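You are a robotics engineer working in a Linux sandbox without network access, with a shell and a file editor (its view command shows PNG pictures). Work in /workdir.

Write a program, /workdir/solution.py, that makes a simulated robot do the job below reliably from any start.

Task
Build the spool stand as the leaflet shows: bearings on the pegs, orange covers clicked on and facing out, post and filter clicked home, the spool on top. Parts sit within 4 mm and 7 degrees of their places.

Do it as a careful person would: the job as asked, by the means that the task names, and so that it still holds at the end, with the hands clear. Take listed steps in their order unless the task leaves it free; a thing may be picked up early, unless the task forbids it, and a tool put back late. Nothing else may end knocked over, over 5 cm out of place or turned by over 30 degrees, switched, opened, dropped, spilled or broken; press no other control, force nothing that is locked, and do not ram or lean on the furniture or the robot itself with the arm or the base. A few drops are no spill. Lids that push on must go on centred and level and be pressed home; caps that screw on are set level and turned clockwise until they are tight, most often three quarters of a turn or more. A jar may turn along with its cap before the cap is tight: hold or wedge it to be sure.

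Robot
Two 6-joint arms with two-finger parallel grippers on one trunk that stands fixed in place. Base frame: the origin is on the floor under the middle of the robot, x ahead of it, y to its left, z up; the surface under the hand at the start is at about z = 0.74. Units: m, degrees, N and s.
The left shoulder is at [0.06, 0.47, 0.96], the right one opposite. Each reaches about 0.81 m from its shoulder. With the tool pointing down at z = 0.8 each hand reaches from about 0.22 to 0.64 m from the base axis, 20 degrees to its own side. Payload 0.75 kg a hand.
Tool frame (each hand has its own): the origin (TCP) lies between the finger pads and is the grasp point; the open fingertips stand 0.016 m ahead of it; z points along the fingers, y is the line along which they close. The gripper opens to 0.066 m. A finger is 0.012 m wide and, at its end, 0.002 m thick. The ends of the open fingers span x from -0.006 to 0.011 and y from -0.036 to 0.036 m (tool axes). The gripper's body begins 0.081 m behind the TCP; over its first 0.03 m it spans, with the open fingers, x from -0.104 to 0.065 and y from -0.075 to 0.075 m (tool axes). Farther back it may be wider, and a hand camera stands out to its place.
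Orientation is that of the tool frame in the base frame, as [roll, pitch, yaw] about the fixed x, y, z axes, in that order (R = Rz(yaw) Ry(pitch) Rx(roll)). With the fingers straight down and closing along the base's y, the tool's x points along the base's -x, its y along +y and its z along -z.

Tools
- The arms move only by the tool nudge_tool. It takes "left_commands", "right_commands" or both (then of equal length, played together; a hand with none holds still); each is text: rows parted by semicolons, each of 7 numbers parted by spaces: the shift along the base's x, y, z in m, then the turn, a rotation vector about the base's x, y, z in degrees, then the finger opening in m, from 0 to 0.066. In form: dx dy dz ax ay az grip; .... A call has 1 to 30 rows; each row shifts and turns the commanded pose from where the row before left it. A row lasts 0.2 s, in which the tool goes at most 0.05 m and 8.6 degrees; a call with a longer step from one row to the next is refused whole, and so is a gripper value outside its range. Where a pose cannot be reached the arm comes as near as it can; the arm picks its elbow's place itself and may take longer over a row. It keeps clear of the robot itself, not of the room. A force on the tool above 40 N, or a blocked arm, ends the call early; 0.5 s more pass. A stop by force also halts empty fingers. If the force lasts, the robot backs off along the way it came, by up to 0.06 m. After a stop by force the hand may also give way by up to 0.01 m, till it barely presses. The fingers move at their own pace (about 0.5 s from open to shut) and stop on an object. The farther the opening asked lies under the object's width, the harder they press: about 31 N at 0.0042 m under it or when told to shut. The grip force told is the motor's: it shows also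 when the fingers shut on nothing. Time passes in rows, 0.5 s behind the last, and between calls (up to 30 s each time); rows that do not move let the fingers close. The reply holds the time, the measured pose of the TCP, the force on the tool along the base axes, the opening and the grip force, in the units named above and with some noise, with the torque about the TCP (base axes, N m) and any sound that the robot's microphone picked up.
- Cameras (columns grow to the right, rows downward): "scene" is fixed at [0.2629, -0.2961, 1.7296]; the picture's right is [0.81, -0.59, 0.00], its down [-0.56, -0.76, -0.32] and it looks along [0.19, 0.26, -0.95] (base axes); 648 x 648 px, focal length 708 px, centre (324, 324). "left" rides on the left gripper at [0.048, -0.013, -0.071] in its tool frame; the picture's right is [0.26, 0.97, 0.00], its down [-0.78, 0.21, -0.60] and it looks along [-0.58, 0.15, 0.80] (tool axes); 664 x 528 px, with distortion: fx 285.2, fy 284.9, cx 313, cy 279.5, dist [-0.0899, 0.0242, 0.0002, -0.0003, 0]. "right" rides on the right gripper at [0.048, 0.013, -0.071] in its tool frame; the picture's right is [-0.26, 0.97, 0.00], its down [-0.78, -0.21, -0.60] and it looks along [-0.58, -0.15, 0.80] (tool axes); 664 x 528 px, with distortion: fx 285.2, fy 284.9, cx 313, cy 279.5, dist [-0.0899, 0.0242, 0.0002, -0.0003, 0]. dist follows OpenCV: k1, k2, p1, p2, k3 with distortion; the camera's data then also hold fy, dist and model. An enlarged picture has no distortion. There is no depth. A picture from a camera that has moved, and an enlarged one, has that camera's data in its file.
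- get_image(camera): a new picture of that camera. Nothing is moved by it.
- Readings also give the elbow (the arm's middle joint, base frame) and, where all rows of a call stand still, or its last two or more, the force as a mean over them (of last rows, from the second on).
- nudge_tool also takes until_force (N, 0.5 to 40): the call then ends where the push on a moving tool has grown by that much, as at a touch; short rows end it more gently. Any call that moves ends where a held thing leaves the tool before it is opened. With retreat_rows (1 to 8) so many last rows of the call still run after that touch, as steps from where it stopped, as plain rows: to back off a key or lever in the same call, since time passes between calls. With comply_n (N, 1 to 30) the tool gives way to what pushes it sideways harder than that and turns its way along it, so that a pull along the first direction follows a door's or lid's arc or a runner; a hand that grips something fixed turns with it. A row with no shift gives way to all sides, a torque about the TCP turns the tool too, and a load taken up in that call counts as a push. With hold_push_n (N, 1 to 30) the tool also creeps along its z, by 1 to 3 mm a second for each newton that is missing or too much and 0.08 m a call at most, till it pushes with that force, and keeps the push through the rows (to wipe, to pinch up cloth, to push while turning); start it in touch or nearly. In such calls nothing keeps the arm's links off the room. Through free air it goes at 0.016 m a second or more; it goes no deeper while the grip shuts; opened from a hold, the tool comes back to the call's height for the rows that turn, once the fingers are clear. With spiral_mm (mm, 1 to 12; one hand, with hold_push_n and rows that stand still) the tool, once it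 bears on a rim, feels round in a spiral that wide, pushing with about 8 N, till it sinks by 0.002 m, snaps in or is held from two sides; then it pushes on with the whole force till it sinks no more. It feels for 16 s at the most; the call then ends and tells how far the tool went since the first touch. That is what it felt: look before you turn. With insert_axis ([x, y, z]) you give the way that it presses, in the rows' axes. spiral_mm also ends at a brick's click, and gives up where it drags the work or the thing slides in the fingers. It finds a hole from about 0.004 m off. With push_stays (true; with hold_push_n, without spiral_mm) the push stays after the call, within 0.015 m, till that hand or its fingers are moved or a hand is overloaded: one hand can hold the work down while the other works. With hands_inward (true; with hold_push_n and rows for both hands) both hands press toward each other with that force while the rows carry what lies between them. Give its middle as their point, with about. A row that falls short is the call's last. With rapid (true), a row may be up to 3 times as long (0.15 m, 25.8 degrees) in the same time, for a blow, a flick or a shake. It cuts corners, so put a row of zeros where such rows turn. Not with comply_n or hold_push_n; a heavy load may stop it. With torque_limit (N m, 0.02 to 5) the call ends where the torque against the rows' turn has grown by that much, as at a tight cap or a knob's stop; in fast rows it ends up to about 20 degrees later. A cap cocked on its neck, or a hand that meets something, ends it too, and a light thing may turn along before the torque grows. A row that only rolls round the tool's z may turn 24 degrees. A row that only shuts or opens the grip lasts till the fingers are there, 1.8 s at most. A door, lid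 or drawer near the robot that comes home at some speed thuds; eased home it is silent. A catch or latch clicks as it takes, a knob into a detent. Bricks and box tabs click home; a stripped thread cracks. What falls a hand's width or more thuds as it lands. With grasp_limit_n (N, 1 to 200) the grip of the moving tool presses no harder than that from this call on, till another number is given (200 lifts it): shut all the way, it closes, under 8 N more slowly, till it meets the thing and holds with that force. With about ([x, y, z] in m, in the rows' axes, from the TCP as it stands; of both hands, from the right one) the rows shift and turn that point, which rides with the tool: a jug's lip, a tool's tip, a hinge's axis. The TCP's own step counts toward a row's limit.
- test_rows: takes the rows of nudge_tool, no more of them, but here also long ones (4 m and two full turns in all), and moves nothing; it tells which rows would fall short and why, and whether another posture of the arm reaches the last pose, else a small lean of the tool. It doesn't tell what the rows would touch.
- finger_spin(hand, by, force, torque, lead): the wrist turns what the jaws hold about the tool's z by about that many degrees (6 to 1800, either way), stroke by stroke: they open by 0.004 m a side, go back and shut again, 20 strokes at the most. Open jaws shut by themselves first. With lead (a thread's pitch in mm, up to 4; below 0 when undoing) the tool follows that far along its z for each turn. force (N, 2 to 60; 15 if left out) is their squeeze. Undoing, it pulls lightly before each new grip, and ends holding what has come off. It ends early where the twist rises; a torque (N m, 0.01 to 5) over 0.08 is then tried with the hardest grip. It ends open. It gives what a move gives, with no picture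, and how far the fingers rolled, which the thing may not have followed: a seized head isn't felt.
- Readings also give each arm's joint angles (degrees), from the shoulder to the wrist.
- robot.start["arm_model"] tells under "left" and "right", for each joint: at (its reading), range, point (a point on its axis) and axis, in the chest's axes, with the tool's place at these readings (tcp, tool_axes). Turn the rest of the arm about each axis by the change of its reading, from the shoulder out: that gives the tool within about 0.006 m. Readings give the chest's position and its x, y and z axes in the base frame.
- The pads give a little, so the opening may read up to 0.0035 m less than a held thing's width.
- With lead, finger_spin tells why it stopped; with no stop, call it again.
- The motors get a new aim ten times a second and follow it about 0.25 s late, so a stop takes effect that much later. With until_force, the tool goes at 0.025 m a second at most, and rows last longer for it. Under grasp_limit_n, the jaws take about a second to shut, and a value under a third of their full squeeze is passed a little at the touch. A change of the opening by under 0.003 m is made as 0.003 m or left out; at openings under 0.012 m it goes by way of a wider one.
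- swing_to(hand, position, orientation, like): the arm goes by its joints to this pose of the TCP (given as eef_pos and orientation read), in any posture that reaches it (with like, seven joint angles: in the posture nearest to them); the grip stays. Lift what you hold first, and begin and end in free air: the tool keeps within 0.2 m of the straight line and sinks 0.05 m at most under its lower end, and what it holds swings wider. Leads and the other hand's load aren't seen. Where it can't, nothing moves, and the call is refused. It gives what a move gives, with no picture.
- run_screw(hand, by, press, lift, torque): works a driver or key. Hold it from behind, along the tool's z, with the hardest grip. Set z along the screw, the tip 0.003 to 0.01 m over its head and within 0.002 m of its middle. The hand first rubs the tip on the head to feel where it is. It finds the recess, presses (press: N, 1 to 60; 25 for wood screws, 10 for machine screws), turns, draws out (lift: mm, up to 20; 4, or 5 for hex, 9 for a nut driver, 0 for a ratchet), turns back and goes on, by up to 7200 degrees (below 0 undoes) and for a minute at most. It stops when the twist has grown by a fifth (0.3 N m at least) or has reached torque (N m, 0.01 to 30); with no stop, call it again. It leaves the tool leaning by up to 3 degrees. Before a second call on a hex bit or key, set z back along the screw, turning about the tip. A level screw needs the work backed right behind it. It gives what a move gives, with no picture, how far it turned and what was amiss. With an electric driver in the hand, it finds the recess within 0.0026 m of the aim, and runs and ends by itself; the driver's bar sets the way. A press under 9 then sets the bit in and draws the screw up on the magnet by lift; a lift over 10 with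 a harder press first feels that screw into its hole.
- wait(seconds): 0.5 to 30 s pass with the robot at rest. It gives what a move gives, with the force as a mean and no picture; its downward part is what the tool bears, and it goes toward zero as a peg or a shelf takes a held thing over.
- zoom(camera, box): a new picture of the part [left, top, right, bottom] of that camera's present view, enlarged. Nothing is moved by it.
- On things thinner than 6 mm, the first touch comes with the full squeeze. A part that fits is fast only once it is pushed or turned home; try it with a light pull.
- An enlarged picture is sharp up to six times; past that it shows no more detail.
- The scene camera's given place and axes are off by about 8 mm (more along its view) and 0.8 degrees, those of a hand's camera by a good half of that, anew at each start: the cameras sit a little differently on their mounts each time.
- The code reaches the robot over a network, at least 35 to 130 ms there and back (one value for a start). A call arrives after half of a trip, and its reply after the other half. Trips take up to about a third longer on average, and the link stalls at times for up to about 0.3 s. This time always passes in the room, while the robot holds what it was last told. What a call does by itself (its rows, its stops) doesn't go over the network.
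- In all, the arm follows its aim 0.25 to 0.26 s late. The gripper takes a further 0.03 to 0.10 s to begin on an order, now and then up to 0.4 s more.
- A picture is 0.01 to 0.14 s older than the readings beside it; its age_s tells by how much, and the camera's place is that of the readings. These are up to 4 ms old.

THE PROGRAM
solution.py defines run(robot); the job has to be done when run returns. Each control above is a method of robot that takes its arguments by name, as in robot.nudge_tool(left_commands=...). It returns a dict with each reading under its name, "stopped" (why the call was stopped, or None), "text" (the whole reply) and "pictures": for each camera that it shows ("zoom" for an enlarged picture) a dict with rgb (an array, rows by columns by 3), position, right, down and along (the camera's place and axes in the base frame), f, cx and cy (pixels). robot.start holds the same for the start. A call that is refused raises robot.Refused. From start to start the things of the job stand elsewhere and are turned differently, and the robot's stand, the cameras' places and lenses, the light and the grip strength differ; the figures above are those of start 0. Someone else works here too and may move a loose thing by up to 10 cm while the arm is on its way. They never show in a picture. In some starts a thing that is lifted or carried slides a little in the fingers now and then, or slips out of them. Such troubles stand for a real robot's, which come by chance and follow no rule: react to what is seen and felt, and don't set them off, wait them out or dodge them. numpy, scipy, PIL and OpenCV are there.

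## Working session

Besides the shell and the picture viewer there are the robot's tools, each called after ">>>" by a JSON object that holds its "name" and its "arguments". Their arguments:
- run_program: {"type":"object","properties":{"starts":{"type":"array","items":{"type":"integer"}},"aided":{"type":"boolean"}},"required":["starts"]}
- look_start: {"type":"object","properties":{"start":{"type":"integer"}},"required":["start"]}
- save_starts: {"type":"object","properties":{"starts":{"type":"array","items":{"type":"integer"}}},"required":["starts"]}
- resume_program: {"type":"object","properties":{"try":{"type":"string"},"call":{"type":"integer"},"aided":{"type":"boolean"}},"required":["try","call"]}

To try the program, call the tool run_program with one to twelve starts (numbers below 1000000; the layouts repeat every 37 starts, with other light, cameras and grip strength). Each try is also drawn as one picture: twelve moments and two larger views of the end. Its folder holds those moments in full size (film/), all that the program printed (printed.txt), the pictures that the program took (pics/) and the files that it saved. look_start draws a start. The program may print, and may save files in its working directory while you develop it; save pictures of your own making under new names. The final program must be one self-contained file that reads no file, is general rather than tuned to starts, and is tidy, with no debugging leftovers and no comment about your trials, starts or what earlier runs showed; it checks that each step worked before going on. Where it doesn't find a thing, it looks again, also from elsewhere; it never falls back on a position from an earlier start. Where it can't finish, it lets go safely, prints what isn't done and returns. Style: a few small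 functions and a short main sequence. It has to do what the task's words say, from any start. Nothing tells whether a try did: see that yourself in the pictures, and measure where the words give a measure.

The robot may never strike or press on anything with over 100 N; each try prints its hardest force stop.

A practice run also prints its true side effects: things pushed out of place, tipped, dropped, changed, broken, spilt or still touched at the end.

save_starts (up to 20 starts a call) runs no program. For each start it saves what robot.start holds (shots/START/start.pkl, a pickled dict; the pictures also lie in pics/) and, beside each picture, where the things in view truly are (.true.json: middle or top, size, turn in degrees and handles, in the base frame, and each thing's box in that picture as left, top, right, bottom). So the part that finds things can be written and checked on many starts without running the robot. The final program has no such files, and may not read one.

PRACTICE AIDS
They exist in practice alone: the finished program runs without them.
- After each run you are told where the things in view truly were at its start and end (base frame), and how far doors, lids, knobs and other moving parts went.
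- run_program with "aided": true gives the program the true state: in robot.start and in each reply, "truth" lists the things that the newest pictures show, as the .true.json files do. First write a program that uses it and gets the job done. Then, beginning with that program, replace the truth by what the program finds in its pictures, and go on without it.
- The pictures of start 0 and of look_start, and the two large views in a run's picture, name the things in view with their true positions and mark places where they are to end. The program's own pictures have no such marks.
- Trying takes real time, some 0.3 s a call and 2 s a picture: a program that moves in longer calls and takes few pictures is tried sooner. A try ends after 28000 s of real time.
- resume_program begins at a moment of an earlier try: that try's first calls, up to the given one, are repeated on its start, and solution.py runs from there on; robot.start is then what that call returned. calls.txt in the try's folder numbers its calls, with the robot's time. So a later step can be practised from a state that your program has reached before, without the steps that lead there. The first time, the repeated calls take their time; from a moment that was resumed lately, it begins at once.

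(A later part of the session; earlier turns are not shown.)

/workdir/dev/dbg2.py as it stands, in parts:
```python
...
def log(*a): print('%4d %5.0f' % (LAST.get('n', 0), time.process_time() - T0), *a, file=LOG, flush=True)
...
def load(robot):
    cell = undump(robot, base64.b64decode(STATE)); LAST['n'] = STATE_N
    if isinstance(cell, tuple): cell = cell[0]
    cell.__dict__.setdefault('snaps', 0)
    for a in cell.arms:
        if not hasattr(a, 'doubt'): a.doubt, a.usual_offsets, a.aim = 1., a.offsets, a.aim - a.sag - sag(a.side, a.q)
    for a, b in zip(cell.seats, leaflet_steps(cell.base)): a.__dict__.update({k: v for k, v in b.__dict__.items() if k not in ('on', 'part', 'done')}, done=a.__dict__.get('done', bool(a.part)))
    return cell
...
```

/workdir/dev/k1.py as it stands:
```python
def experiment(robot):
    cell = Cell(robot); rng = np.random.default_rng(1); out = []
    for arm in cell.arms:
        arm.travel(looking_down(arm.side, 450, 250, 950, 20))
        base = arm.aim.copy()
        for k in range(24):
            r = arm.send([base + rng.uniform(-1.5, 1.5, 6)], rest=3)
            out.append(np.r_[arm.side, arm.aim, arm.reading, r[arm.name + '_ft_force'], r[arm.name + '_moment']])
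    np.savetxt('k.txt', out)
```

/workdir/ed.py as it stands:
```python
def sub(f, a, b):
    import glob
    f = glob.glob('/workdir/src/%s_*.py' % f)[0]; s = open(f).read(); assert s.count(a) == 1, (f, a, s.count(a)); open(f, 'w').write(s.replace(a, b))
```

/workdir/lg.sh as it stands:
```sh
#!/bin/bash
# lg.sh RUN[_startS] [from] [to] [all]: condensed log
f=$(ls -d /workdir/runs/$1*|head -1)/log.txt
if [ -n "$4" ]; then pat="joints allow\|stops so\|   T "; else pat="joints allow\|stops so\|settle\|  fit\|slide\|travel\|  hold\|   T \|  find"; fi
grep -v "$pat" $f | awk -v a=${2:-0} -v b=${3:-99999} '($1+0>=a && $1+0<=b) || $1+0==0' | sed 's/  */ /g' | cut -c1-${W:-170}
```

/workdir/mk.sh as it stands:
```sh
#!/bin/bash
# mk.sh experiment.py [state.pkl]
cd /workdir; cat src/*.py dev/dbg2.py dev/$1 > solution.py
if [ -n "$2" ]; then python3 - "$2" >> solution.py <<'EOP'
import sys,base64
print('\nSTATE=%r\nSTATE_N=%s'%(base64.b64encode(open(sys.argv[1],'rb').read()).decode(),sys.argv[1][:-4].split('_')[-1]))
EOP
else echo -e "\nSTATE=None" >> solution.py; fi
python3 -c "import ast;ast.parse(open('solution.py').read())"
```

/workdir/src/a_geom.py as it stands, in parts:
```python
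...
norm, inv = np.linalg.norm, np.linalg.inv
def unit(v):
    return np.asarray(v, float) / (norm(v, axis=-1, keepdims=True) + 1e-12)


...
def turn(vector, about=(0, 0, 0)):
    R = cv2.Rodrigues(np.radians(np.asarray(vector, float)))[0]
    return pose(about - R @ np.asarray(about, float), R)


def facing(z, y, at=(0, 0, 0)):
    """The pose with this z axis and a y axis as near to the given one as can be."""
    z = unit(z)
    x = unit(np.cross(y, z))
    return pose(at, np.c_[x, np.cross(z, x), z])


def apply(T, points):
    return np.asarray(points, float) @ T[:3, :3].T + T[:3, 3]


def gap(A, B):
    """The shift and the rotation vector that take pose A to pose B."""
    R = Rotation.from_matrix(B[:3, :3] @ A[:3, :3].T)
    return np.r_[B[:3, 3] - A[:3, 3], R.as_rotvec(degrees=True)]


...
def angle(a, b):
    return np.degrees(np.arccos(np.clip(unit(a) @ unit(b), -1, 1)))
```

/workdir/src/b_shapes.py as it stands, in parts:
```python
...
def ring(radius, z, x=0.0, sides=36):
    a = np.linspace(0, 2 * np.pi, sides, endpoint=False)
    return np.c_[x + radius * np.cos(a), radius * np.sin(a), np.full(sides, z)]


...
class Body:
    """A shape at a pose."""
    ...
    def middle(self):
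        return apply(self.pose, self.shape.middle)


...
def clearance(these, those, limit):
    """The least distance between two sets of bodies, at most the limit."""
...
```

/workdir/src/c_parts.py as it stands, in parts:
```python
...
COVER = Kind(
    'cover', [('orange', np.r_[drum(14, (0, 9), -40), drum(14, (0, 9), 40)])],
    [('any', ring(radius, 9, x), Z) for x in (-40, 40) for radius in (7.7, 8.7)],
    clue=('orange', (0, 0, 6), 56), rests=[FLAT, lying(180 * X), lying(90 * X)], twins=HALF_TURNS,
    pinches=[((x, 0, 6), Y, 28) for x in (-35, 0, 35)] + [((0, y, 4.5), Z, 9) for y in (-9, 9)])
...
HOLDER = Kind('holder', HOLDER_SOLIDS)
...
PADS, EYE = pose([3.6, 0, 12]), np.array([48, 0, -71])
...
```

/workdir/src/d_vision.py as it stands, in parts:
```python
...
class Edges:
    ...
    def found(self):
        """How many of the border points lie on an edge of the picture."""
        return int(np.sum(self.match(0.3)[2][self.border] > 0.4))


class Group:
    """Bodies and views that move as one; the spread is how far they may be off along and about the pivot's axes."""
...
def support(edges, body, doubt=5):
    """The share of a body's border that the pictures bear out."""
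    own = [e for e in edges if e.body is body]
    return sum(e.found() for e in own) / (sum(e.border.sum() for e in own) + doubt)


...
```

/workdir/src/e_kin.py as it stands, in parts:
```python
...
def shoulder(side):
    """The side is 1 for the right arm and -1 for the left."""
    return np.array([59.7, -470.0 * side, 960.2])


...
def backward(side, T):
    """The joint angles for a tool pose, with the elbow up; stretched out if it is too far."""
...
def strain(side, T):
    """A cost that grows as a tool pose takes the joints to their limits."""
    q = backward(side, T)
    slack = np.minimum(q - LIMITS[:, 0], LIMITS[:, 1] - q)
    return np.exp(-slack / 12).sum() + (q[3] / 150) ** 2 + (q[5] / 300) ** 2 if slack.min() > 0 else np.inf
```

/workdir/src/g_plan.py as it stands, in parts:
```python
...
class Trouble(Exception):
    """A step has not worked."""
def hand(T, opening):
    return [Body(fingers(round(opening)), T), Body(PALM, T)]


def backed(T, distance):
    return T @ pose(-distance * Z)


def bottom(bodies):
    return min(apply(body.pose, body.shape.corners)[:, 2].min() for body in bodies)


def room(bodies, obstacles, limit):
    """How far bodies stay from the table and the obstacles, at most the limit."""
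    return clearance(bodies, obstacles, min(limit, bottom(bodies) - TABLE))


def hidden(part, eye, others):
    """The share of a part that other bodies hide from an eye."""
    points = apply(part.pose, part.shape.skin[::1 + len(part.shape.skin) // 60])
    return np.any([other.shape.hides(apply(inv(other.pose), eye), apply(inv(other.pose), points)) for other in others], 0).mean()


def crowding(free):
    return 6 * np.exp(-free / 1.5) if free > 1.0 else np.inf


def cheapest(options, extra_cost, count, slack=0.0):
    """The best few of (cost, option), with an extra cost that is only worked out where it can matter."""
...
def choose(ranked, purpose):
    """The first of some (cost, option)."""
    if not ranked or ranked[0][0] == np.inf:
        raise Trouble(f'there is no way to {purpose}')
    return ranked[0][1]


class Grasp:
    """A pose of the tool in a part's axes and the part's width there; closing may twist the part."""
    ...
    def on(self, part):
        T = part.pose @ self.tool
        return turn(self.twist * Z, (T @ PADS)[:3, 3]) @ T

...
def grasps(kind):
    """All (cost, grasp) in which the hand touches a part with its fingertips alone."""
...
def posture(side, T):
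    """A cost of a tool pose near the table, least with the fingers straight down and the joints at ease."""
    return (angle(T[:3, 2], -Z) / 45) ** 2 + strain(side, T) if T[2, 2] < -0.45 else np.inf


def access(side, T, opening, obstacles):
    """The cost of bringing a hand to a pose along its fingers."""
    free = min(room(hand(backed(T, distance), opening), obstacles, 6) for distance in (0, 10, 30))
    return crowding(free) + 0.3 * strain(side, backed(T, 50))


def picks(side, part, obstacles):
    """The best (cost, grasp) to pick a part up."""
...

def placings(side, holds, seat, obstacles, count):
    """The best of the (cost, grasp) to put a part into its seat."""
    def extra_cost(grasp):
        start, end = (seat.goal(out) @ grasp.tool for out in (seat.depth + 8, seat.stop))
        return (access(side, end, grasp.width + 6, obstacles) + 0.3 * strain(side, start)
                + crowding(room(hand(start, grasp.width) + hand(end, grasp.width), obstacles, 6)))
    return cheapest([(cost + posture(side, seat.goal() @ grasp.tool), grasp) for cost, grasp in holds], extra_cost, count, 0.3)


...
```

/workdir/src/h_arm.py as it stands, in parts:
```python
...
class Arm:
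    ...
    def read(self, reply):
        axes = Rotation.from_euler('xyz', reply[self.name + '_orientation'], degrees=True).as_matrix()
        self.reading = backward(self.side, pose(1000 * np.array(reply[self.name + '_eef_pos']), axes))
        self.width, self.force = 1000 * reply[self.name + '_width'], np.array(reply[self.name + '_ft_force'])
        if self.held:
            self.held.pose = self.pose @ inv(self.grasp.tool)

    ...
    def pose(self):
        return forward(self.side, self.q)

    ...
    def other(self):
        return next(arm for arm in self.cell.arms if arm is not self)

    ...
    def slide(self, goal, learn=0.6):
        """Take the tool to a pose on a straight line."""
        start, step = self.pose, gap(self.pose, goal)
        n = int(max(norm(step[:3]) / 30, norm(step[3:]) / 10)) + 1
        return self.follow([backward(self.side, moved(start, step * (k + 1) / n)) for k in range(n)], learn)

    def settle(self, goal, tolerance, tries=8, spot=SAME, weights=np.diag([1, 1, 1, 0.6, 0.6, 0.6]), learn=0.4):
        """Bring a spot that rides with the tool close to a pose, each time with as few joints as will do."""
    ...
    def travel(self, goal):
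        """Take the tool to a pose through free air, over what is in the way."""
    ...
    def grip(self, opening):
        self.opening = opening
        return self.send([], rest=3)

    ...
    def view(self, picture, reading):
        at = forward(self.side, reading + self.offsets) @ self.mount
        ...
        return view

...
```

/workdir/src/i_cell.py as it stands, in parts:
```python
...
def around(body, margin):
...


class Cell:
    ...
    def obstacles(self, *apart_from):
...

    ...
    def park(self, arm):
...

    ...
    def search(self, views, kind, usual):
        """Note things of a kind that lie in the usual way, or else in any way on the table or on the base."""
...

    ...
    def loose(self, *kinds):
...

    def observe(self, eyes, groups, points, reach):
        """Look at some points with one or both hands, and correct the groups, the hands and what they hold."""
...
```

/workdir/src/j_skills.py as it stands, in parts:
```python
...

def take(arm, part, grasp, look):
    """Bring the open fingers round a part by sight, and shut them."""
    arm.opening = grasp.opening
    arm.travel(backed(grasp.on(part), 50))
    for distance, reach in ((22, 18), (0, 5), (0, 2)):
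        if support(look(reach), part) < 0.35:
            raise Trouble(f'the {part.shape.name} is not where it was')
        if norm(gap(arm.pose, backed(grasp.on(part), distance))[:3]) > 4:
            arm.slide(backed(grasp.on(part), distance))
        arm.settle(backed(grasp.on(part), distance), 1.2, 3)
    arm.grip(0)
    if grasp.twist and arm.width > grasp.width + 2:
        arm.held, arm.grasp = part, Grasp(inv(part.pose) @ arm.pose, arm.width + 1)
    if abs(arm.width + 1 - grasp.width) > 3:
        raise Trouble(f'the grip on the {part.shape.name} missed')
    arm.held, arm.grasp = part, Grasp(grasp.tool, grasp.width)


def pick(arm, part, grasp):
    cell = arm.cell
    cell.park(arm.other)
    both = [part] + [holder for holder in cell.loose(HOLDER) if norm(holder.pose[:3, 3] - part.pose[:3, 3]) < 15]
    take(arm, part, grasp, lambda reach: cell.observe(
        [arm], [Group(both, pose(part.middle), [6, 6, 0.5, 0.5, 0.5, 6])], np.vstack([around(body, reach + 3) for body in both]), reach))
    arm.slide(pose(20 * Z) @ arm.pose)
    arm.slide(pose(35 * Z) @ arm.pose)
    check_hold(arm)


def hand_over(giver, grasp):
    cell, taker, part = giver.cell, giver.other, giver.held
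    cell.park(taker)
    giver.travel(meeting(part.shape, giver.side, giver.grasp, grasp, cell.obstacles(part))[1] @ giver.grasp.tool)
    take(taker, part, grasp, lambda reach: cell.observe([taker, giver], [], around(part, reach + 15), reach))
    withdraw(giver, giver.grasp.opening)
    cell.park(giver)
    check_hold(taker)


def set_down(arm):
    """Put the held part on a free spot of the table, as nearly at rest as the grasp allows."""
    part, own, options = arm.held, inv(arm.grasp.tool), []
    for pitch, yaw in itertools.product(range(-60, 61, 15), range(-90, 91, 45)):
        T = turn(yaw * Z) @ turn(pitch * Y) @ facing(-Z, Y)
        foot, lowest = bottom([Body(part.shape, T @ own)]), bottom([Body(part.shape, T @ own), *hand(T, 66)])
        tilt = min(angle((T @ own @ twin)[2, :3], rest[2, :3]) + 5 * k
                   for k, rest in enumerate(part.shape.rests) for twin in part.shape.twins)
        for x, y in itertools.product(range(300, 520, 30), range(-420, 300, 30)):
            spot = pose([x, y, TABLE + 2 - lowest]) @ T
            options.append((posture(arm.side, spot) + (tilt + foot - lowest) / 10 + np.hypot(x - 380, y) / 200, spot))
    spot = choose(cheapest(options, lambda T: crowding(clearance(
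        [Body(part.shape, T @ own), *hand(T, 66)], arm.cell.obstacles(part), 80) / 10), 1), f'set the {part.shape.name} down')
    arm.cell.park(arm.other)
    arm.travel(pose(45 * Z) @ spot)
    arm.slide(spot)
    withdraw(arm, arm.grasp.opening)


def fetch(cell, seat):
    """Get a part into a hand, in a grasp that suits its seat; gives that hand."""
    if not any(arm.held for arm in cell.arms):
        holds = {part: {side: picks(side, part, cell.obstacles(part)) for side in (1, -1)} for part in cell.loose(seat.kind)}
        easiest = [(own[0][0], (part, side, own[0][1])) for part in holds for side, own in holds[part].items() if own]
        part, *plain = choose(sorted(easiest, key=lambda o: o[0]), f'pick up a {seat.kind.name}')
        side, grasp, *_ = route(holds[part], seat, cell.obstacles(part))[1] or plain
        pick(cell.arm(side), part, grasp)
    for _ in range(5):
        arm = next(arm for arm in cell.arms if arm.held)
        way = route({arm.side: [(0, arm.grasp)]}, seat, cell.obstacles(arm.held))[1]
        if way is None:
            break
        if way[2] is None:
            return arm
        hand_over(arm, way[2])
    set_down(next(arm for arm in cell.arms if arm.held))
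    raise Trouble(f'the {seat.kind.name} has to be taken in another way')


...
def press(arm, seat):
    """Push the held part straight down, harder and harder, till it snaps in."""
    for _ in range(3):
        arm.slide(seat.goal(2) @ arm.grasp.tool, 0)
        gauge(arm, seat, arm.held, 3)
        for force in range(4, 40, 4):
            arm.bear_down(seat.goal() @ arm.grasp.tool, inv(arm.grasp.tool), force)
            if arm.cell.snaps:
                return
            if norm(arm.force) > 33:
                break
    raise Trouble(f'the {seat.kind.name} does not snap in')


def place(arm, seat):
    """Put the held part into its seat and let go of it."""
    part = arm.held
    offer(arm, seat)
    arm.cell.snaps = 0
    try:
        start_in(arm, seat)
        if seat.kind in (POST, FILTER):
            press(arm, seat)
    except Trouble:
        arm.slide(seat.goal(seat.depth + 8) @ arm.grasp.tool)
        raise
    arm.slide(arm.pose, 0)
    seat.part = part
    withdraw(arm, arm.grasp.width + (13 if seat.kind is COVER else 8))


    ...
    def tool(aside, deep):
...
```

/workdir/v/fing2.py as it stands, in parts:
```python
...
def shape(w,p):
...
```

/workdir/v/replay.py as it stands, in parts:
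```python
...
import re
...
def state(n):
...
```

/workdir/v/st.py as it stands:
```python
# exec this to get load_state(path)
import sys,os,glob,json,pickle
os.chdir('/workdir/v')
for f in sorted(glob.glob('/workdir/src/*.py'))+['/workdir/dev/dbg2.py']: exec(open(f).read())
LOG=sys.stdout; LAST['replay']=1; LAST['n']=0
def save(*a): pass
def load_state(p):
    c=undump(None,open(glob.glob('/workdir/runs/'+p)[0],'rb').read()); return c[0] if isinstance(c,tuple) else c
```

```bash
cd /workdir && export OMP_NUM_THREADS=1 OPENBLAS_NUM_THREADS=1 && cat > v/t9.py <<'E'
exec(open('/workdir/v/st.py').read())
c=load_state('035_start3/state_stop*')
for b in c.things: print(b.shape.name,b.middle.round(), np.degrees(np.arctan2(b.pose[1,0],b.pose[0,0])).round())
part=c.loose(COVER)[0]; obs=c.obstacles(part)
rows=[]
for side in (1,-1):
  for cost,plain in grasps(COVER):
    if abs((part.pose@plain.tool)[2,1])>.3: continue
    for tw in range(-90,91,15):
        g=Grasp(plain.tool,plain.width,tw); T=g.on(part)
        p=posture(side,T)
        if p<np.inf: rows.append((abs(tw),side,tw,p,plain.tool[:3,3].round(),angle(T[:3,2],-Z),room(hand(T,66),obs,9),clearance(hand(T,66),[part],9),strain(side,backed(T,50))))
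for r in sorted(rows,key=lambda r:(r[0],-min(r[6],r[7])))[:60]: print(r[1:3],'%.1f'%r[3],r[4],'tilt %.0f room %.1f own %.1f back %.1f'%r[5:])
E
python3 v/t9.py
```

```text
base [ 440. -302.  759.] -89.0
chock [ 496. -529.  750.] -153.0
spool [ 497. -531.  817.] 26.0
leaflet [ 835. -226.  873.] -86.0
rack [ 490. -108.  746.] 111.0
cover [649. -63. 744.] -87.0
cover [ 464. -332.  790.] 1.0
filter [ 314. -530.  751.] 120.0
bearing [ 423. -281.  790.] -179.0
bearing [ 503. -279.  790.] -179.0
bearing [ 423. -323.  790.] 1.0
bearing [ 503. -322.  790.] 1.0
holder [ 375. -456.  750.] 81.0
post [ 376. -457.  780.] 83.0
frame [ 463. -280.  780.] -179.0
frame [ 463. -322.  780.] 1.0
(1, -45) 2.3 [43.  0. 19.] tilt 45 room 0.9 own 3.4 back 0.9
(1, -45) 2.3 [42.  0. 18.] tilt 45 room -0.5 own 4.0 back 0.9
(1, -45) 2.4 [40.  0. 16.] tilt 45 room -2.6 own 4.6 back 0.9
(1, -45) 2.5 [48.  0. 14.] tilt 45 room -8.1 own 3.2 back 1.1
(1, -45) 2.5 [47.  0. 13.] tilt 45 room -9.5 own 4.0 back 1.1
(1, -45) 2.5 [45.  0. 11.] tilt 45 room -11.6 own 4.8 back 1.1
(1, -45) 4.0 [11.  0. 17.] tilt 60 room -12.4 own -1.5 back 1.8
(1, -45) 3.8 [46.  0. 17.] tilt 60 room -12.4 own 4.3 back 1.7
(1, -45) 4.1 [ 9.  0. 16.] tilt 60 room -13.4 own -2.3 back 1.8
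(1, -45) 3.8 [44.  0. 16.] tilt 60 room -13.4 own 3.7 back 1.7
(1, -45) 4.1 [ 7.  0. 14.] tilt 60 room -14.9 own -3.2 back 1.9
(1, -45) 3.8 [42.  0. 14.] tilt 60 room -14.9 own 3.7 back 1.7
(1, -45) 3.9 [15. -0. 10.] tilt 60 room -48.3 own -3.7 back 1.6
(1, -45) 3.6 [50.  0. 10.] tilt 60 room -48.4 own 4.3 back 1.4
(1, -45) 4.0 [13. -0.  9.] tilt 60 room -49.3 own -4.5 back 1.6
(1, -45) 3.6 [48.  0.  9.] tilt 60 room -49.4 own 3.7 back 1.4
(1, -45) 3.7 [45.  0.  8.] tilt 60 room -50.9 own 3.5 back 1.4
(1, -60) 2.4 [43.  0. 19.] tilt 45 room 0.9 own -1.4 back 1.3
(1, -60) 2.4 [42.  0. 18.] tilt 45 room -0.5 own -2.0 back 1.3
(1, -60) 2.6 [ 8.  0. 19.] tilt 45 room 0.9 own -3.0 back 1.1
(1, -60) 2.5 [40.  0. 16.] tilt 45 room -2.6 own -3.0 back inf
(1, -60) 2.6 [ 7.  0. 18.] tilt 45 room -0.5 own -3.2 back 1.1
(1, -75) 2.3 [43.  0. 19.] tilt 45 room 0.9 own -3.7 back 0.9
(1, -75) 2.3 [42.  0. 18.] tilt 45 room -0.5 own -3.9 back 0.9
(1, -75) 2.4 [40.  0. 16.] tilt 45 room -2.6 own -4.1 back 1.0
(1, -75) 2.5 [48.  0. 14.] tilt 45 room -8.1 own -3.7 back 1.1
(1, -75) 2.5 [47.  0. 13.] tilt 45 room -9.5 own -3.9 back 1.1
(1, -75) 2.6 [45.  0. 11.] tilt 45 room -11.6 own -4.1 back 1.1
(1, -75) 3.9 [11.  0. 17.] tilt 60 room -12.4 own -4.4 back 1.6
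(1, -75) 3.9 [46.  0. 17.] tilt 60 room -12.4 own -3.5 back 1.8
(1, -75) 3.9 [44.  0. 16.] tilt 60 room -13.4 own -4.5 back 1.8
(1, -75) 3.9 [42.  0. 14.] tilt 60 room -14.9 own -3.1 back 1.8
(1, -75) 3.8 [15. -0. 10.] tilt 60 room -48.3 own -4.4 back 1.4
(1, -75) 3.7 [50.  0. 10.] tilt 60 room -48.4 own -3.5 back 1.5
(1, -75) 3.7 [48.  0.  9.] tilt 60 room -49.4 own -4.5 back 1.5
(1, -75) 3.7 [45.  0.  8.] tilt 60 room -50.9 own -3.1 back 1.5
```

View /workdir/runs/035_start3/film.png

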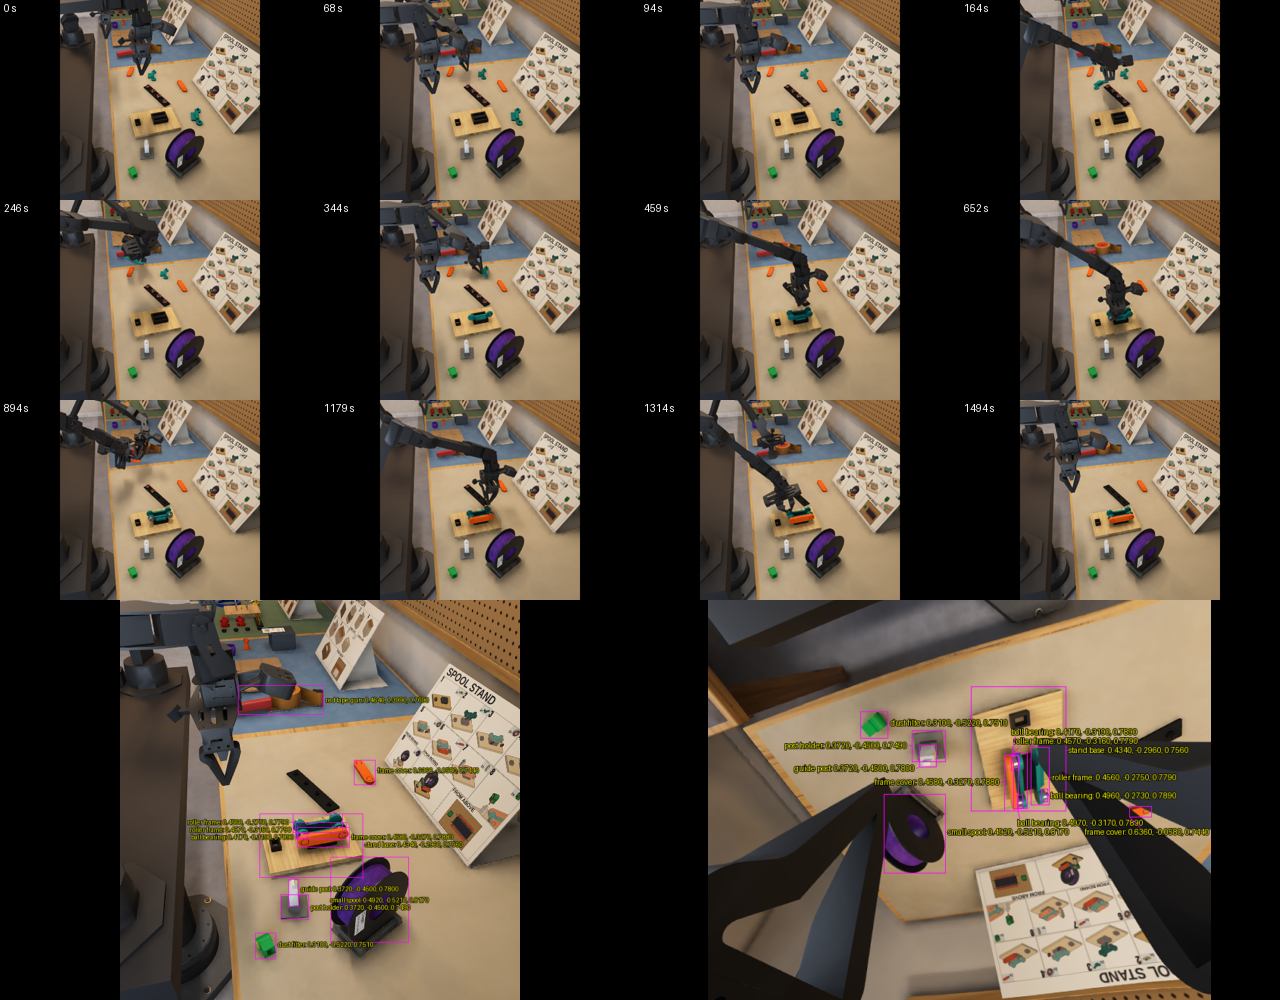

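```bash
cd /workdir && W=220 ./lg.sh 035_start3 20 112 all | grep -v "travel.* \(290\|330\|420\|400\|310\)\. " | cut -c1-200
```

```text
 20 18 offsets [-2.4 -0.2 -0.4 5.8 0. 0.3] [-0. -0.3 0.1 -2.3 -0.1 1.2]
 20 24 find base 1 0.68[ 439. -301. 759.] 0.18[ 838. -316. 759.] 0.11[ 813. -431. 759.] 0.06[900. -30. 759.]
 20 25 find spool 1 0.55[ 496. -529. 817.]
 20 29 find leaflet 1 0.57[ 835. -226. 873.] 0.21[844. -92. 872.]
 20 31 find rack 1 0.72[ 490. -110. 746.] 0.57[482. -88. 746.] 0.36[ 234. -453. 746.] 0.20[506. 383. 746.] 0.20[237. 259. 746.]
 20 34 find frame 1 0.79[ 632. -310. 750.] 0.76[506. 81. 750.]
 20 38 find cover 1 0.83[645. -62. 744.] 0.75[388. 154. 744.] 0.23[ 230. -610. 744.] 0.13[ 240. -438. 745.]
 20 38 find filter 1 0.50[ 312. -528. 751.]
 20 41 find bearing 1 0.42[461. -36. 756.] 0.39[481. -86. 756.] 0.38[ 518. -183. 756.] 0.36[ 499. -134. 756.]
 20 50 find post in its holder 1 0.60[ 375. -456. 777.]
 20 50 SURVEY base[ 439. -301. 759.] choc[ 496. -529. 750.] spoo[ 496. -529. 817.] leaf[ 835. -226. 873.] rack[ 490. -110. 746.] fram[ 632. -310. 750.] fram[506. 81. 750.] cove[645. -62. 744.] cove[38
 20 54 route frame 6.0 -1 at [ 0. -24.4 20.9] z [ 0. 0.3 -1. ] y [-1. 0. 0.] w 50 tw 0 => at [3.6 5. 7.6] z [-0. -1. 0.] y [ 0. 0. -1.] w 15 tw 0
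 21 54 travel left [479.1 86.5 809.4] miss [ 1.5 -0.9 2.8 -0.3 -0.1 -0.3] q [ 45. 45. 71. -10. 52. 38.]
 22 54 fit f003 fra 0.17 fra[22.7 -5.1 0.1 -0.2 0.1 -7.8] L[17.1 0.1 1.1 -3.4 3.1 -0. ]
 22 54 TROUBLE the frame is not where it was < take < pick
 23 54 grip left 62 62.1 F [-9.4 10. 3.1]
 24 54 grip left 62 62.1 F [-9.1 9.9 3. ]
 25 54 slide left [454.6 88.7 852.1] miss [ 0.3 0.7 -0.9 0.2 -0. 0.1] F [ 3.6 -4.6 -6.4]
 26 54 grip right 66 65.9 F [ 2.2 0.5 -3.6]
 27 54 grip right 66 65.9 F [ 2.8 2. -4.2]
 28 54 slide right [ 288. -406.6 1085.5] miss [-0.6 -0.7 -1. -0.3 0.5 0.2] F [-4.2 -2.1 -5.4]
 33 54 travel left [420. 110. 980.] miss [ 1.3 -0.3 0.1 -0.3 0.2 0.2] q [ 54. 19. 85. -27. 60. 65.]
 48 68 offsets [-2.4 -0.2 -0.4 5.7 0. 0.3] [-0. -0.3 0.1 -2.4 -0.1 1.2]
 48 72 find frame 1 0.81[582. 84. 750.]
 48 72 SURVEY base[ 439. -301. 759.] choc[ 496. -529. 750.] spoo[ 497. -530. 817.] leaf[ 835. -226. 873.] rack[ 490. -110. 746.] fram[ 633. -311. 750.] cove[646. -62. 744.] cove[388. 155. 745.] filt[ 
 48 75 route frame 9.0 1 at [ 0.4 -16. 20.9] z [-0.3 0. -1. ] y [ 0. -1. 0.] w 36 tw 0 => at [ 0. -30.6 -6.2] z [0. 0.7 0.7] y [1. 0. 0.] w 50 tw 0
 49 75 travel right [ 623.2 -321.9 809.1] miss [ 1.6 -1.9 3.2 0.3 -0.6 -0.1] q [ 10. 52. 57. 15. 65. -70.]
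 50 75 fit f004 fra 0.86 fra[-3.9 -1.2 0. 0. -0.1 -0. ] R[-0.9 -2.4 2.6 -0.7 0.2 0.3]
 51 75 slide right [ 621.2 -316.2 782. ] miss [-0.4 2. 0.8 0.2 0.2 -0.1] F [3.5 1.6 4.6]
 54 75 settle right False miss [ 0.9 -0.7 -0.5 1.2 -0.1 -0.1] F [12.8 2.5 -0.9]
 55 75 fit f005 fra 0.82
 56 75 slide right [ 623.3 -310.3 760.8] miss [-0.2 1.9 -1.1 0. -0.2 -0. ] F [-16.9 -3.4 3.2]
 58 75 settle right True miss [-0.1 0.5 0.3 1.4 0.1 0.1] F [ 7.7 2.1 -1.3]
 59 76 fit f006 fra 0.80
 59 76 settle right True miss [0.2 0.3 0.2 1.4 0. 0.1] F [ 7.7 2.1 -1.3]
 60 76 grip right 0 34.7 F [-2.1 0.5 -0.8]
 61 76 slide right [ 623.1 -310. 780.9] miss [-0.2 -0.7 -1.7 -0.2 0. 0. ] F [ 5.9 1.1 -8. ]
 62 76 slide right [ 623. -310.7 814.3] miss [-0.7 -0.7 -1.6 -0. 0.2 -0.2] F [ 3.7 0.7 -7.7]
 63 76 fit f007 fra 0.83 fra[ 0.8 0. -0. 0.4 1.2 0. ]
 63 76 hold right at [ 0. -15.9 21.1] z [-0.3 -0. -1. ] y [ 0. -1. 0.] w 36 tw 0
 63 76 route frame 6.3 1 at [ 0. -15.9 21.1] z [-0.3 -0. -1. ] y [ 0. -1. 0.] w 36 tw 0 => at [ 0. -30.6 -6.2] z [0. 0.7 0.7] y [1. 0. 0.] w 50 tw 0
 64 77 > heard: thud
 64 77 > stopped in row 19 (right hand): the held thing left the tool; the commanded pose is now the measured one
 64 77 TROUBLE the right arm was stopped: stopped in row 19 (right hand): the held thing left the tool; the commanded pose is now the measured one < send < send
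 65 77 grip left 66 65.9 F [1.7 0.3 1.6]
 66 77 grip left 66 65.9 F [ 2. -0.3 1.4]
 67 77 slide left [ 286.8 399.2 1082.2] miss [ 1.5 -0.9 -1. 0.2 -0. -0. ] F [ 0.4 0.7 -5.6]
 68 77 TROUBLE the frame has slipped in the right hand < send < send
 69 77 grip right 12.0 12.0 F [-3.9 -2.3 0. ]
 70 77 slide right [437.3 -51.4 901.8] miss [ 1.3 -1.4 -4.2 -0. 0.6 -0.3] F [11.8 7. -6.1]
 75 77 travel left [420. 110. 980.] miss [ 1.9 1.5 2.3 -0.2 -0.1 0.2] q [ 54. 19. 85. -28. 60. 65.]
 90 89 offsets [-2.3 -0.2 -0.4 5.6 0.1 0.2] [-0.1 -0.3 0.1 -2.4 -0.1 1.2]
 90 92 find frame 1 0.74[423. 12. 750.]
 90 92 SURVEY base[ 439. -301. 759.] choc[ 496. -529. 750.] spoo[ 497. -529. 817.] leaf[ 835. -226. 873.] rack[ 490. -110. 746.] cove[646. -62. 744.] cove[388. 155. 745.] filt[ 313. -529. 751.] bear[4
 90 95 route frame 5.9 -1 at [ 0. -24.4 20.9] z [ 0. 0.3 -1. ] y [-1. 0. 0.] w 50 tw 0 => at [3.6 5. 7.6] z [-0. -1. 0.] y [ 0. 0. -1.] w 15 tw 0
 91 95 travel left [405.6 33. 809.3] miss [ 0.7 0.1 4.1 -0.3 -0.5 -0.4] q [52. 41. 78. -1. 46. 2.]
 92 96 fit f008 fra 0.72 L[ 1.1 0.5 3.1 0.1 0.3 -0. ]
 93 96 slide left [409.9 26.8 782.3] miss [ 0.7 -1.2 0.2 -0.1 -0.1 0.2] F [-8.2 9.4 3. ]
 96 96 settle left False miss [-0.3 0.8 -2.1 1. 0.5 -0. ] F [-7.5 10.2 2.8]
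 97 96 fit f009 fra 0.76
 98 96 slide left [413.3 22.3 761.1] miss [ 1.2 -0.4 1.5 -0.1 -0.2 -0.1] F [-8.1 10.6 4. ]
 100 96 settle left True miss [-0.2 -0.3 -0.9 0.1 0.3 0.1] F [-5.8 7.8 3.8]
 101 96 fit f010 fra 0.76
 101 96 settle left True miss [-0.2 -0.3 -1. 0.1 0.3 0.3] F [-5.8 7.8 3.8]
 102 96 grip left 0 48.8 F [-7.7 10.2 3.8]
 103 96 slide left [413.6 21.3 779.8] miss [ 0.4 -1.5 -1.3 -0.1 0.2 -0.2] F [ 0.5 -0.9 -7.9]
 104 96 slide left [414. 19.8 813.5] miss [ 0.1 0.4 -0.1 -0.2 -0.2 0.3] F [ 2. -1.6 -7. ]
 105 96 fit f011 fra 0.88 fra[-0.2 0.1 -0.9 -0. -0.4 0. ]
 105 96 hold left at [ 0. -24.3 20. ] z [ 0. 0.3 -1. ] y [-1. -0. -0.] w 50 tw 0
 105 96 route frame 3.7 -1 at [ 0. -24.3 20. ] z [ 0. 0.3 -1. ] y [-1. -0. -0.] w 50 tw 0 => at [3.6 5. 7.6] z [-0. -1. 0.] y [ 0. 0. -1.] w 15 tw 0
 106 96 travel left [399.5 45.4 885.6] miss [ 2.1 2.2 -1.5 0.2 -0.1 0.1] q [ 33. 38. 86. 68. 63. -79.]
 108 96 travel right [418.2 -22.7 919.3] miss [ 0.6 -2.6 3.6 0. -0.3 0.4] q [ 34. 40. 75. 64. 67. -160.]
 110 97 fit f012 fra 0.92 R[-0.9 -0.6 1.5 -0.1 0.1 -0. ] L[-1.3 0.9 1. -0.1 0.2 -0.4]
 111 97 slide right [410.1 -2.2 904. ] miss [-3.1 1.1 0.3 0.1 -0.1 0.1] F [-10.4 -7.9 1.7]
```

```bash
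cd /workdir && export OMP_NUM_THREADS=1 OPENBLAS_NUM_THREADS=1 && cat > v/t12.py <<'E'
import glob,re,numpy as np
sl=[];st=[]
for f in glob.glob('/workdir/runs/035*/log.txt')+glob.glob('/workdir/runs/029*/log.txt'):
    L=open(f).read().split('\n')
    for i,l in enumerate(L):
        if re.search(r' grip \w+ 0 ',l) and 'settle' in L[i-1]:
            j=i-1
            while 'travel' not in L[j] and 'grip' not in L[j]:
                m=re.search(r'(slide|settle).*miss \[([^\]]*)\]',L[j])
                if m: (sl if m[1]=='slide' else st).append((np.linalg.norm(np.array(m[2].split(),float)[:3]).round(1),f[14:25],L[j][:5]))
                j-=1
print(len(sl),sorted(sl)[-14:]); print(len(st),sorted(st)[-14:])
E
python3 v/t12.py
cat > v/t13.py <<'E'
import sys
run_=sys.argv[1]
exec(open('/workdir/v/replay.py').read().split("if __name__")[0])
def show(*a): pass
res=[]
for f in sorted(glob.glob(d+'/obs_*')):
    n=int(os.path.basename(f).split('_')[1]); cell,a=state(n)
    if len(a[0])==2 and not a[1]:
        part=a[0][1].held; edges=cell.observe(*a)
        own=[e for e in edges if e.body is part]
        res.append((round(min([support([e],part) for e in own]+[9 if len(own)==2 else 0]),2),n,part.shape.name,[(int(e.border.sum()),e.found()) for e in own]))
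print(run_,len(res),sorted(res)[:5])
E
for s in 1 2 6 8; do python3 v/t13.py 035_start$s & [ $s = 2 ] && wait; done; wait
```

```text
970 [(np.float64(4.7), '035_start8/', ' 588 '), (np.float64(5.0), '029_start5/', ' 646 '), (np.float64(5.0), '035_start1/', ' 662 '), (np.float64(5.0), '035_start8/', ' 375 '), (np.float64(5.1), '035_start8/', '  95 '), (np.float64(5.2), '029_start2/', '  92 '), (np.float64(5.2), '035_start4/', ' 750 '), (np.float64(5.3), '035_start4/', ' 183 '), (np.float64(5.4), '029_start2/', '  97 '), (np.float64(5.5), '029_start5/', ' 655 '), (np.float64(5.5), '035_start2/', ' 181 '), (np.float64(5.8), '035_start1/', '  23 '), (np.float64(12.5), '035_start6/', ' 531 '), (np.float64(13.7), '035_start6/', ' 537 ')]
910 [(np.float64(2.7), '035_start10', ' 285 '), (np.float64(2.9), '035_start10', ' 531 '), (np.float64(2.9), '035_start3/', ' 663 '), (np.float64(3.0), '035_start8/', ' 270 '), (np.float64(3.2), '029_start13', ' 884 '), (np.float64(3.3), '035_start4/', ' 456 '), (np.float64(3.5), '035_start10', ' 133 '), (np.float64(3.6), '029_start0/', ' 675 '), (np.float64(3.7), '029_start2/', ' 813 '), (np.float64(4.4), '029_start2/', ' 332 '), (np.float64(5.6), '035_start1/', '  26 '), (np.float64(7.7), '029_start2/', ' 132 '), (np.float64(11.1), '035_start6/', ' 534 '), (np.float64(12.4), '035_start6/', ' 540 ')]
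035_start1 24 [(np.float64(0.71), 157, 'cover', [(179, 131), (179, 162)]), (np.float64(0.73), 70, 'bearing', [(106, 91), (115, 88)]), (np.float64(0.75), 29, 'frame', [(300, 229), (166, 159)]), (np.float64(0.8), 117, 'bearing', [(110, 92), (113, 96)]), (np.float64(0.8), 138, 'bearing', [(111, 94), (113, 94)])]
035_start2 33 [(np.float64(0.49), 29, 'frame', [(301, 199), (208, 105)]), (np.float64(0.7), 221, 'filter', [(76, 58), (81, 60)]), (np.float64(0.71), 28, 'frame', [(301, 218), (213, 173)]), (np.float64(0.71), 69, 'bearing', [(111, 82), (114, 105)]), (np.float64(0.75), 46, 'bearing', [(111, 87), (113, 94)])]
035_start8 30 [(np.float64(0.38), 28, 'frame', [(299, 184), (192, 75)]), (np.float64(0.41), 26, 'frame', [(299, 272), (235, 98)]), (np.float64(0.42), 27, 'frame', [(276, 253), (234, 100)]), (np.float64(0.65), 196, 'filter', [(80, 59), (86, 59)]), (np.float64(0.67), 194, 'filter', [(127, 89), (93, 77)])]
035_start6 36 [(np.float64(0.22), 109, 'bearing', [(113, 26), (113, 103)]), (np.float64(0.23), 108, 'bearing', [(111, 27), (113, 107)]), (np.float64(0.3), 107, 'bearing', [(108, 34), (114, 89)]), (np.float64(0.59), 7, 'frame', [(309, 184), (139, 99)]), (np.float64(0.69), 8, 'frame', [(292, 271), (145, 103)])]
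```

```bash
cd /workdir && export OMP_NUM_THREADS=1 OPENBLAS_NUM_THREADS=1 && cp -r src old/src_e && python3 - <<'E'
from ed import sub
s=open('src/j_skills.py').read()
a=s.index('def take(arm'); b=s.index('    arm.grip(0)\n    if grasp.twist')
sub('j',s[a:b],'''def sight_part(arm, part, reach):
    """Look at a part that is in the other hand or lies loose; gives the share of it that this hand's view bears out."""
    cell = arm.cell
    if part is arm.other.held:
        edges = cell.observe([arm, arm.other], [], around(part, reach + 15), reach)
    else:
        both = [part] + [holder for holder in cell.loose(HOLDER) if norm(holder.pose[:3, 3] - part.pose[:3, 3]) < 15]
        points = np.vstack([around(body, reach + 3) for body in both])
        edges = cell.observe([arm], [Group(both, pose(part.middle), [6, 6, 0.5, 0.5, 0.5, 6])], points, reach)
    return support([e for e in edges if e.view.arm is arm], part)


def approach(arm, part, grasp):
    """Bring the open fingers to a part by sight."""
    arm.opening = grasp.opening
    arm.travel(backed(grasp.on(part), 50))
    for distance, reach in ((22, 18), (0, 5), (0, 2)):
        if sight_part(arm, part, reach) < 0.35:
            raise Trouble(f'the {part.shape.name} is not where it was')
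        goal = backed(grasp.on(part), distance)
        if norm(gap(arm.pose, goal)[:3]) > 4:
            arm.slide(goal)
        if norm(gap(arm.pose, goal)[:3]) > 9:
            raise Trouble(f'the {arm.name} hand is held up on its way to the {part.shape.name}')
        arm.settle(goal, 1.2, 3)


def take(arm, part, grasp):
    approach(arm, part, grasp)
''')
s=open('src/j_skills.py').read()
a=s.index('    cell = arm.cell\n    cell.park(arm.other)\n    both'); b=s.index('    arm.slide(pose(20 * Z) @ arm.pose)')
sub('j',s[a:b],'''    arm.cell.park(arm.other)
    take(arm, part, grasp)
''')
sub('j',"take(taker, part, grasp, lambda reach: cell.observe([taker, giver], [], around(part, reach + 15), reach))","take(taker, part, grasp)")
sub('j','''def fetch(cell, seat):''','''def rake(cell, part):
    """Push a part that can't be gripped where it lies towards a freer place that is easier to reach."""
    side, T, way = choose(pushes(part, cell.obstacles(part)), f'pick up a {part.shape.name}')
    arm = cell.arm(side)
    cell.park(arm.other)
    approach(arm, part, Grasp(inv(part.pose) @ T, 0))
    arm.slide(pose(way) @ arm.pose)
    arm.slide(pose(40 * Z - way / 6) @ arm.pose)
    raise Trouble(f'the {part.shape.name} had to be pushed within reach first')


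def fetch(cell, seat):''')
sub('j','''        easiest = [(own[0][0], (part, side, own[0][1])) for part in holds for side, own in holds[part].items() if own]
''','''        easiest = [(own[0][0] + 2 * clearance([part], [cell.base.part], 9), (part, side, own[0][1]))
                   for part in holds for side, own in holds[part].items() if own]
        if holds and not easiest:
            rake(cell, next(iter(holds)))
''')
sub('j','''    """Get a part into a hand, in a grasp that suits its seat; gives that hand."""''','''    """Get a part into a hand, in a grasp that suits its seat; gives that hand. Parts that have fallen onto the base come first."""''')
sub('j','''            if arm.cell.snaps:
                return
''','''            if arm.cell.snaps:
                return arm.slide(arm.pose, 0)
''')
sub('j','''    arm.slide(arm.pose, 0)
    seat.part = part
''','''    seat.part = part
''')
sub('j','''    """Put the held part into its seat and let go of it."""''','''    """Put the held part into its seat and let go of it, still pushing lightly so that it doesn't come loose."""''')
sub('g','''def placings(side''','''def pushes(part, obstacles):
    """The best (cost, (side, tool pose, way)) to push a part along the table with the fingertips."""
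    options = []
    for side, lean, roll in itertools.product((1, -1), range(0, 61, 15), range(0, 360, 90)):
        outward = unit((part.middle - shoulder(side)) * [1, 1, 0])
        T = facing(np.tan(np.radians(lean)) * outward - Z, outward, part.middle) @ turn(roll * Z) @ inv(PADS)
        T = pose((bottom([part]) + 4 - bottom(hand(T, 12)[:1])) * Z) @ T
        for way, back in itertools.product(ring(70, 0, sides=12), np.arange(0.3, 1.1, 0.1)):
            start, end = pose(-back * way) @ T, part.middle + way
            options.append((posture(side, start) + 3 * back + norm(end[:2] - [400, -250 * side]) / 20, (side, start, way)))

    def extra_cost(option):
        side, T, way = option
        free = [clearance([Body(part.shape, step @ part.pose), *hand(step @ T, 12)], obstacles, 30)
                for share in (0.3, 0.6, 1) for step in [pose(share * way + 2 * Z)]]
        return access(side, T, 12, [part, *obstacles]) + crowding(min(free)) + (30 - free[-1]) / 5 + strain(side, pose(way) @ T)
    return cheapest(options, extra_cost, 1)


def placings(side''')
sub('k','''        for arm in cell.arms:
            cell.park(arm)
''','''    for arm in cell.arms:
        with contextlib.suppress(Trouble, robot.Refused):
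            cell.park(arm)
''')
E
cat > v/t9.py <<'E'
exec(open('/workdir/v/st.py').read())
c=load_state('035_start3/state_stop*')
part=c.loose(COVER)[0]; obs=c.obstacles(part)
t=time.time(); r=pushes(part,obs); print(time.time()-t)
for cost,(side,T,way) in r:
    print(cost,side,T[:3,3],T[:3,2].round(2),T[:3,0].round(2),way,backward(side,T),clearance(hand(T,12),[part],40), hidden(part,apply(backed(T,50),EYE),hand(backed(T,50),12)),hidden(part,apply(T,EYE),hand(T,12)))
    part.pose=pose(.7*way)@part.pose
    print([(round(c,1),g.twist) for c,g in picks(1,part,obs)[:10]])
E
python3 v/t9.py
```

```text
2.395209789276123
24.780436206202545 1 [ 678.7 -127.   760.6] [ 0.6  0.4 -0.7] [-0.6 -0.4 -0.7] [-35.   60.6   0. ] [ 27.6  65.   50.8  14.7  20.  -18.9] 5.961835930999712 0.0 0.0
[]
```

```bash
cd /workdir && export OMP_NUM_THREADS=1 OPENBLAS_NUM_THREADS=1 && python3 - <<'E'
from ed import sub
s=open('src/g_plan.py').read()
a=s.index('    options = []\n    for side, lean, roll'); b=s.index('    def extra_cost(option):\n        side, T, way')
sub('g',s[a:b],'''    corners, options = apply(part.pose, part.shape.corners), []
    ways = [sign * unit(axis * [1, 1, 0]) for axis in part.pose[:3, :3].T if abs(axis[2]) < 0.7 for sign in (1, -1)]
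    for side, lean, roll in itertools.product((1, -1), range(0, 51, 10), range(0, 360, 45)):
        outward = unit((part.middle - shoulder(side)) * [1, 1, 0])
        T = facing(np.tan(np.radians(lean)) * outward - Z, outward, part.middle) @ turn(roll * Z) @ inv(PADS)
        T = pose((bottom([part]) + 4 - bottom(hand(T, 12)[:1])) * Z) @ T
        for way, share, back in itertools.product(ways, (-0.33, 0, 0.33), (10, 17, 25)):
            aside = np.cross(Z, way)
            start = pose(share * np.ptp(corners @ aside) * aside - (np.ptp(corners @ way) / 2 + back) * way) @ T
            nearer = np.diff(norm(np.array([part.middle, part.middle + 50 * way])[:, :2] - [400, -250 * side], axis=1))[0]
            options.append((posture(side, start) + back / 20 + nearer / 10, (side, start, (50 + back) * way)))

''')
E
cat > v/t9.py <<'E'
exec(open('/workdir/v/st.py').read())
c=load_state('035_start3/state_stop*')
part=c.loose(COVER)[0]; obs=c.obstacles(part); P=part.pose
for shift in [(0,0,0),(8,8,0),(15,15,0),(25,25,0),(-100,-20,0)]:
  part.pose=pose(shift)@P
  t=time.time(); r=pushes(part,obs); print(shift,time.time()-t)
  for cost,(side,T,way) in r:
    print('%.1f'%cost,side,T[:3,3],T[:3,2].round(2),T[:3,0].round(2),way,backward(side,T),clearance(hand(T,12),[part],40), hidden(part,apply(backed(T,50),EYE),hand(backed(T,50),12)),hidden(part,apply(T,EYE),hand(T,12)))
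    part.pose=pose(.7*way)@part.pose
    print([(round(c,1),g.twist) for c,g in picks(1,part,obs)[:4]])
E
python3 v/t9.py
```

```text
(0, 0, 0) 2.85658860206604
8.0 1 [ 639.4 -132.8  763. ] [ 0.5  0.4 -0.8] [-0.8  0.3 -0.5] [-3.1 59.9  0. ] [29.1 57.6 63.4 10.7 19.5 30.7] 3.1602577142049455 0.0 0.10909090909090909
[]
(8, 8, 0) 2.4107906818389893
(15, 15, 0) 2.0659966468811035
(25, 25, 0) 1.6991221904754639
(-100, -20, 0) 8.51584243774414
6.5 1 [ 526.7 -122.9  762.2] [ 0.3  0.2 -0.9] [-1.   0.1 -0.2] [59.9  3.1 -0. ] [36.4 48.2 75.4  1.1 36.5 42.2] 2.927779896936187 0.12727272727272726 0.2727272727272727
[(np.float64(7.3), -15), (np.float64(7.3), -15), (np.float64(7.8), -15), (np.float64(9.9), -30)]
```

```bash
cd /workdir && export OMP_NUM_THREADS=1 OPENBLAS_NUM_THREADS=1 && python3 - <<'E'
from ed import sub
s=open('src/g_plan.py').read()
a=s.index('def pushes('); b=s.index('def placings(side')
sub('g',s[a:b],'''def drags(part, obstacles):
    """The best (cost, (side, tool pose, way)) to drag a part with the shut fingertips on top of it."""
    options = []
    for (point, *_), side, lean, roll in itertools.product(part.shape.pinches, (1, -1), range(0, 51, 10), range(0, 360, 45)):
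        spot = apply(part.pose, point)
        while part.shape.distance(apply(inv(part.pose), [spot]), 3) < 3:
            spot += Z
        outward = unit((spot - shoulder(side)) * [1, 1, 0])
        T = facing(np.tan(np.radians(lean)) * outward - Z, outward, spot) @ turn(roll * Z) @ pose([-3.6, 0, -16])
        cost = posture(side, T) + 2 * abs(T[2, 0]) + norm(np.subtract(point, part.shape.middle)) / -20
        options += [(cost + norm((spot + way)[:2] - [400, -250 * side]) / 20, (side, T, way)) for way in ring(70, 0, sides=12)]

    def extra_cost(option):
        side, T, way = option
        free = [clearance([Body(part.shape, step @ part.pose), *hand(step @ T, 0)], obstacles, 30)
                for share in (0.3, 0.6, 1) for step in [pose(share * way + 2 * Z)]]
        return access(side, backed(T, 4), 0, [part, *obstacles]) + crowding(min(free)) + (30 - free[-1]) / 5 + strain(side, pose(way) @ T)
    return cheapest(options, extra_cost, 1)


''')
sub('g',' + 2 * abs(T[2, 0]) + norm(np.subtract(point, part.shape.middle)) / -20','')
s=open('src/j_skills.py').read()
a=s.index('def rake('); b=s.index('def fetch(')
sub('j',s[a:b],'''def drag(cell, part):
    """Drag a part that can't be gripped where it lies to a freer place that is easier to reach."""
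    side, T, way = choose(drags(part, cell.obstacles(part)), f'pick up a {part.shape.name}')
    arm, touch = cell.arm(side), Grasp(inv(part.pose) @ T, 0)
    touch.opening = 0
    cell.park(arm.other)
    approach(arm, part, touch)
    start = arm.pose
    for step in (-12 * Z, way - 12 * Z, way + 40 * Z):
        arm.slide(pose(step) @ start, 0)
    raise Trouble(f'the {part.shape.name} had to be dragged within reach first')


''')
sub('j','rake(cell, next','drag(cell, next')
E
sed -i 's/r=pushes(/r=drags(/; s/hand(T,12)/hand(T,0)/g' v/t9.py; python3 v/t9.py; ls runs/035_start3/state_*_7[45]*
```

```text
(0, 0, 0) 1.853440761566162
17.3 1 [ 639.8 -100.4  764.4] [ 0.5  0.3 -0.8] [ 0.5 -0.8  0. ] [-70.   0.   0.] [ 32.6  61.1  55.7  -0.6  23.2 -89.2] 2.7115508635716274 0.34545454545454546 0.6181818181818182
[(np.float64(10.2), -30), (np.float64(10.4), -30), (np.float64(10.9), -30), (np.float64(13.5), -45)]
(8, 8, 0) 1.402625322341919
18.2 1 [650.  -92.3 766.1] [ 0.5  0.3 -0.8] [-0.1 -0.9 -0.5] [-60.6 -35.    0. ] [ 32.7  64.3  48.8  -0.4  27.  -44.5] 0.8202370717199692 0.45454545454545453 0.5636363636363636
[(np.float64(10.3), -30), (np.float64(10.5), -30), (np.float64(13.5), -45), (np.float64(14.0), -45)]
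(15, 15, 0) 1.5432391166687012
(25, 25, 0) 0.40899229049682617
(-100, -20, 0) 3.590402603149414
11.6 1 [ 551.1 -117.5  768.6] [ 0.1  0.1 -1. ] [-0.8 -0.6 -0.2] [ 35.  -60.6   0. ] [35.7 58.6 50.9 -0.  60.5 -0. ] 3.1314400308884665 0.18181818181818182 0.41818181818181815
[(np.float64(3.1), 0), (np.float64(3.1), 0), (np.float64(4.1), 0), (np.float64(4.1), 0)]
runs/035_start3/state_done6_752.pkl
```

```bash
cd /workdir && python3 -c "
import pickle,glob
s=pickle.load(open(sorted(glob.glob('shots/*/start.pkl'))[0],'rb'))
m=s['arm_model']['right']
print([ (j['range']) for j in (m['joints'] if 'joints' in m else m)])" 2>&1 | tail -3; cat dev/m6.py; ./mk.sh m6.py; free -m
```

```text
    print([ (j['range']) for j in (m['joints'] if 'joints' in m else m)])
             ~^^^^^^^^^
TypeError: string indices must be integers, not 'str'
MAXT[0] = 6
               total        used        free      shared  buff/cache   available
Mem:            3984         401        3341          13         488        3583
Swap:              0           0           0
```

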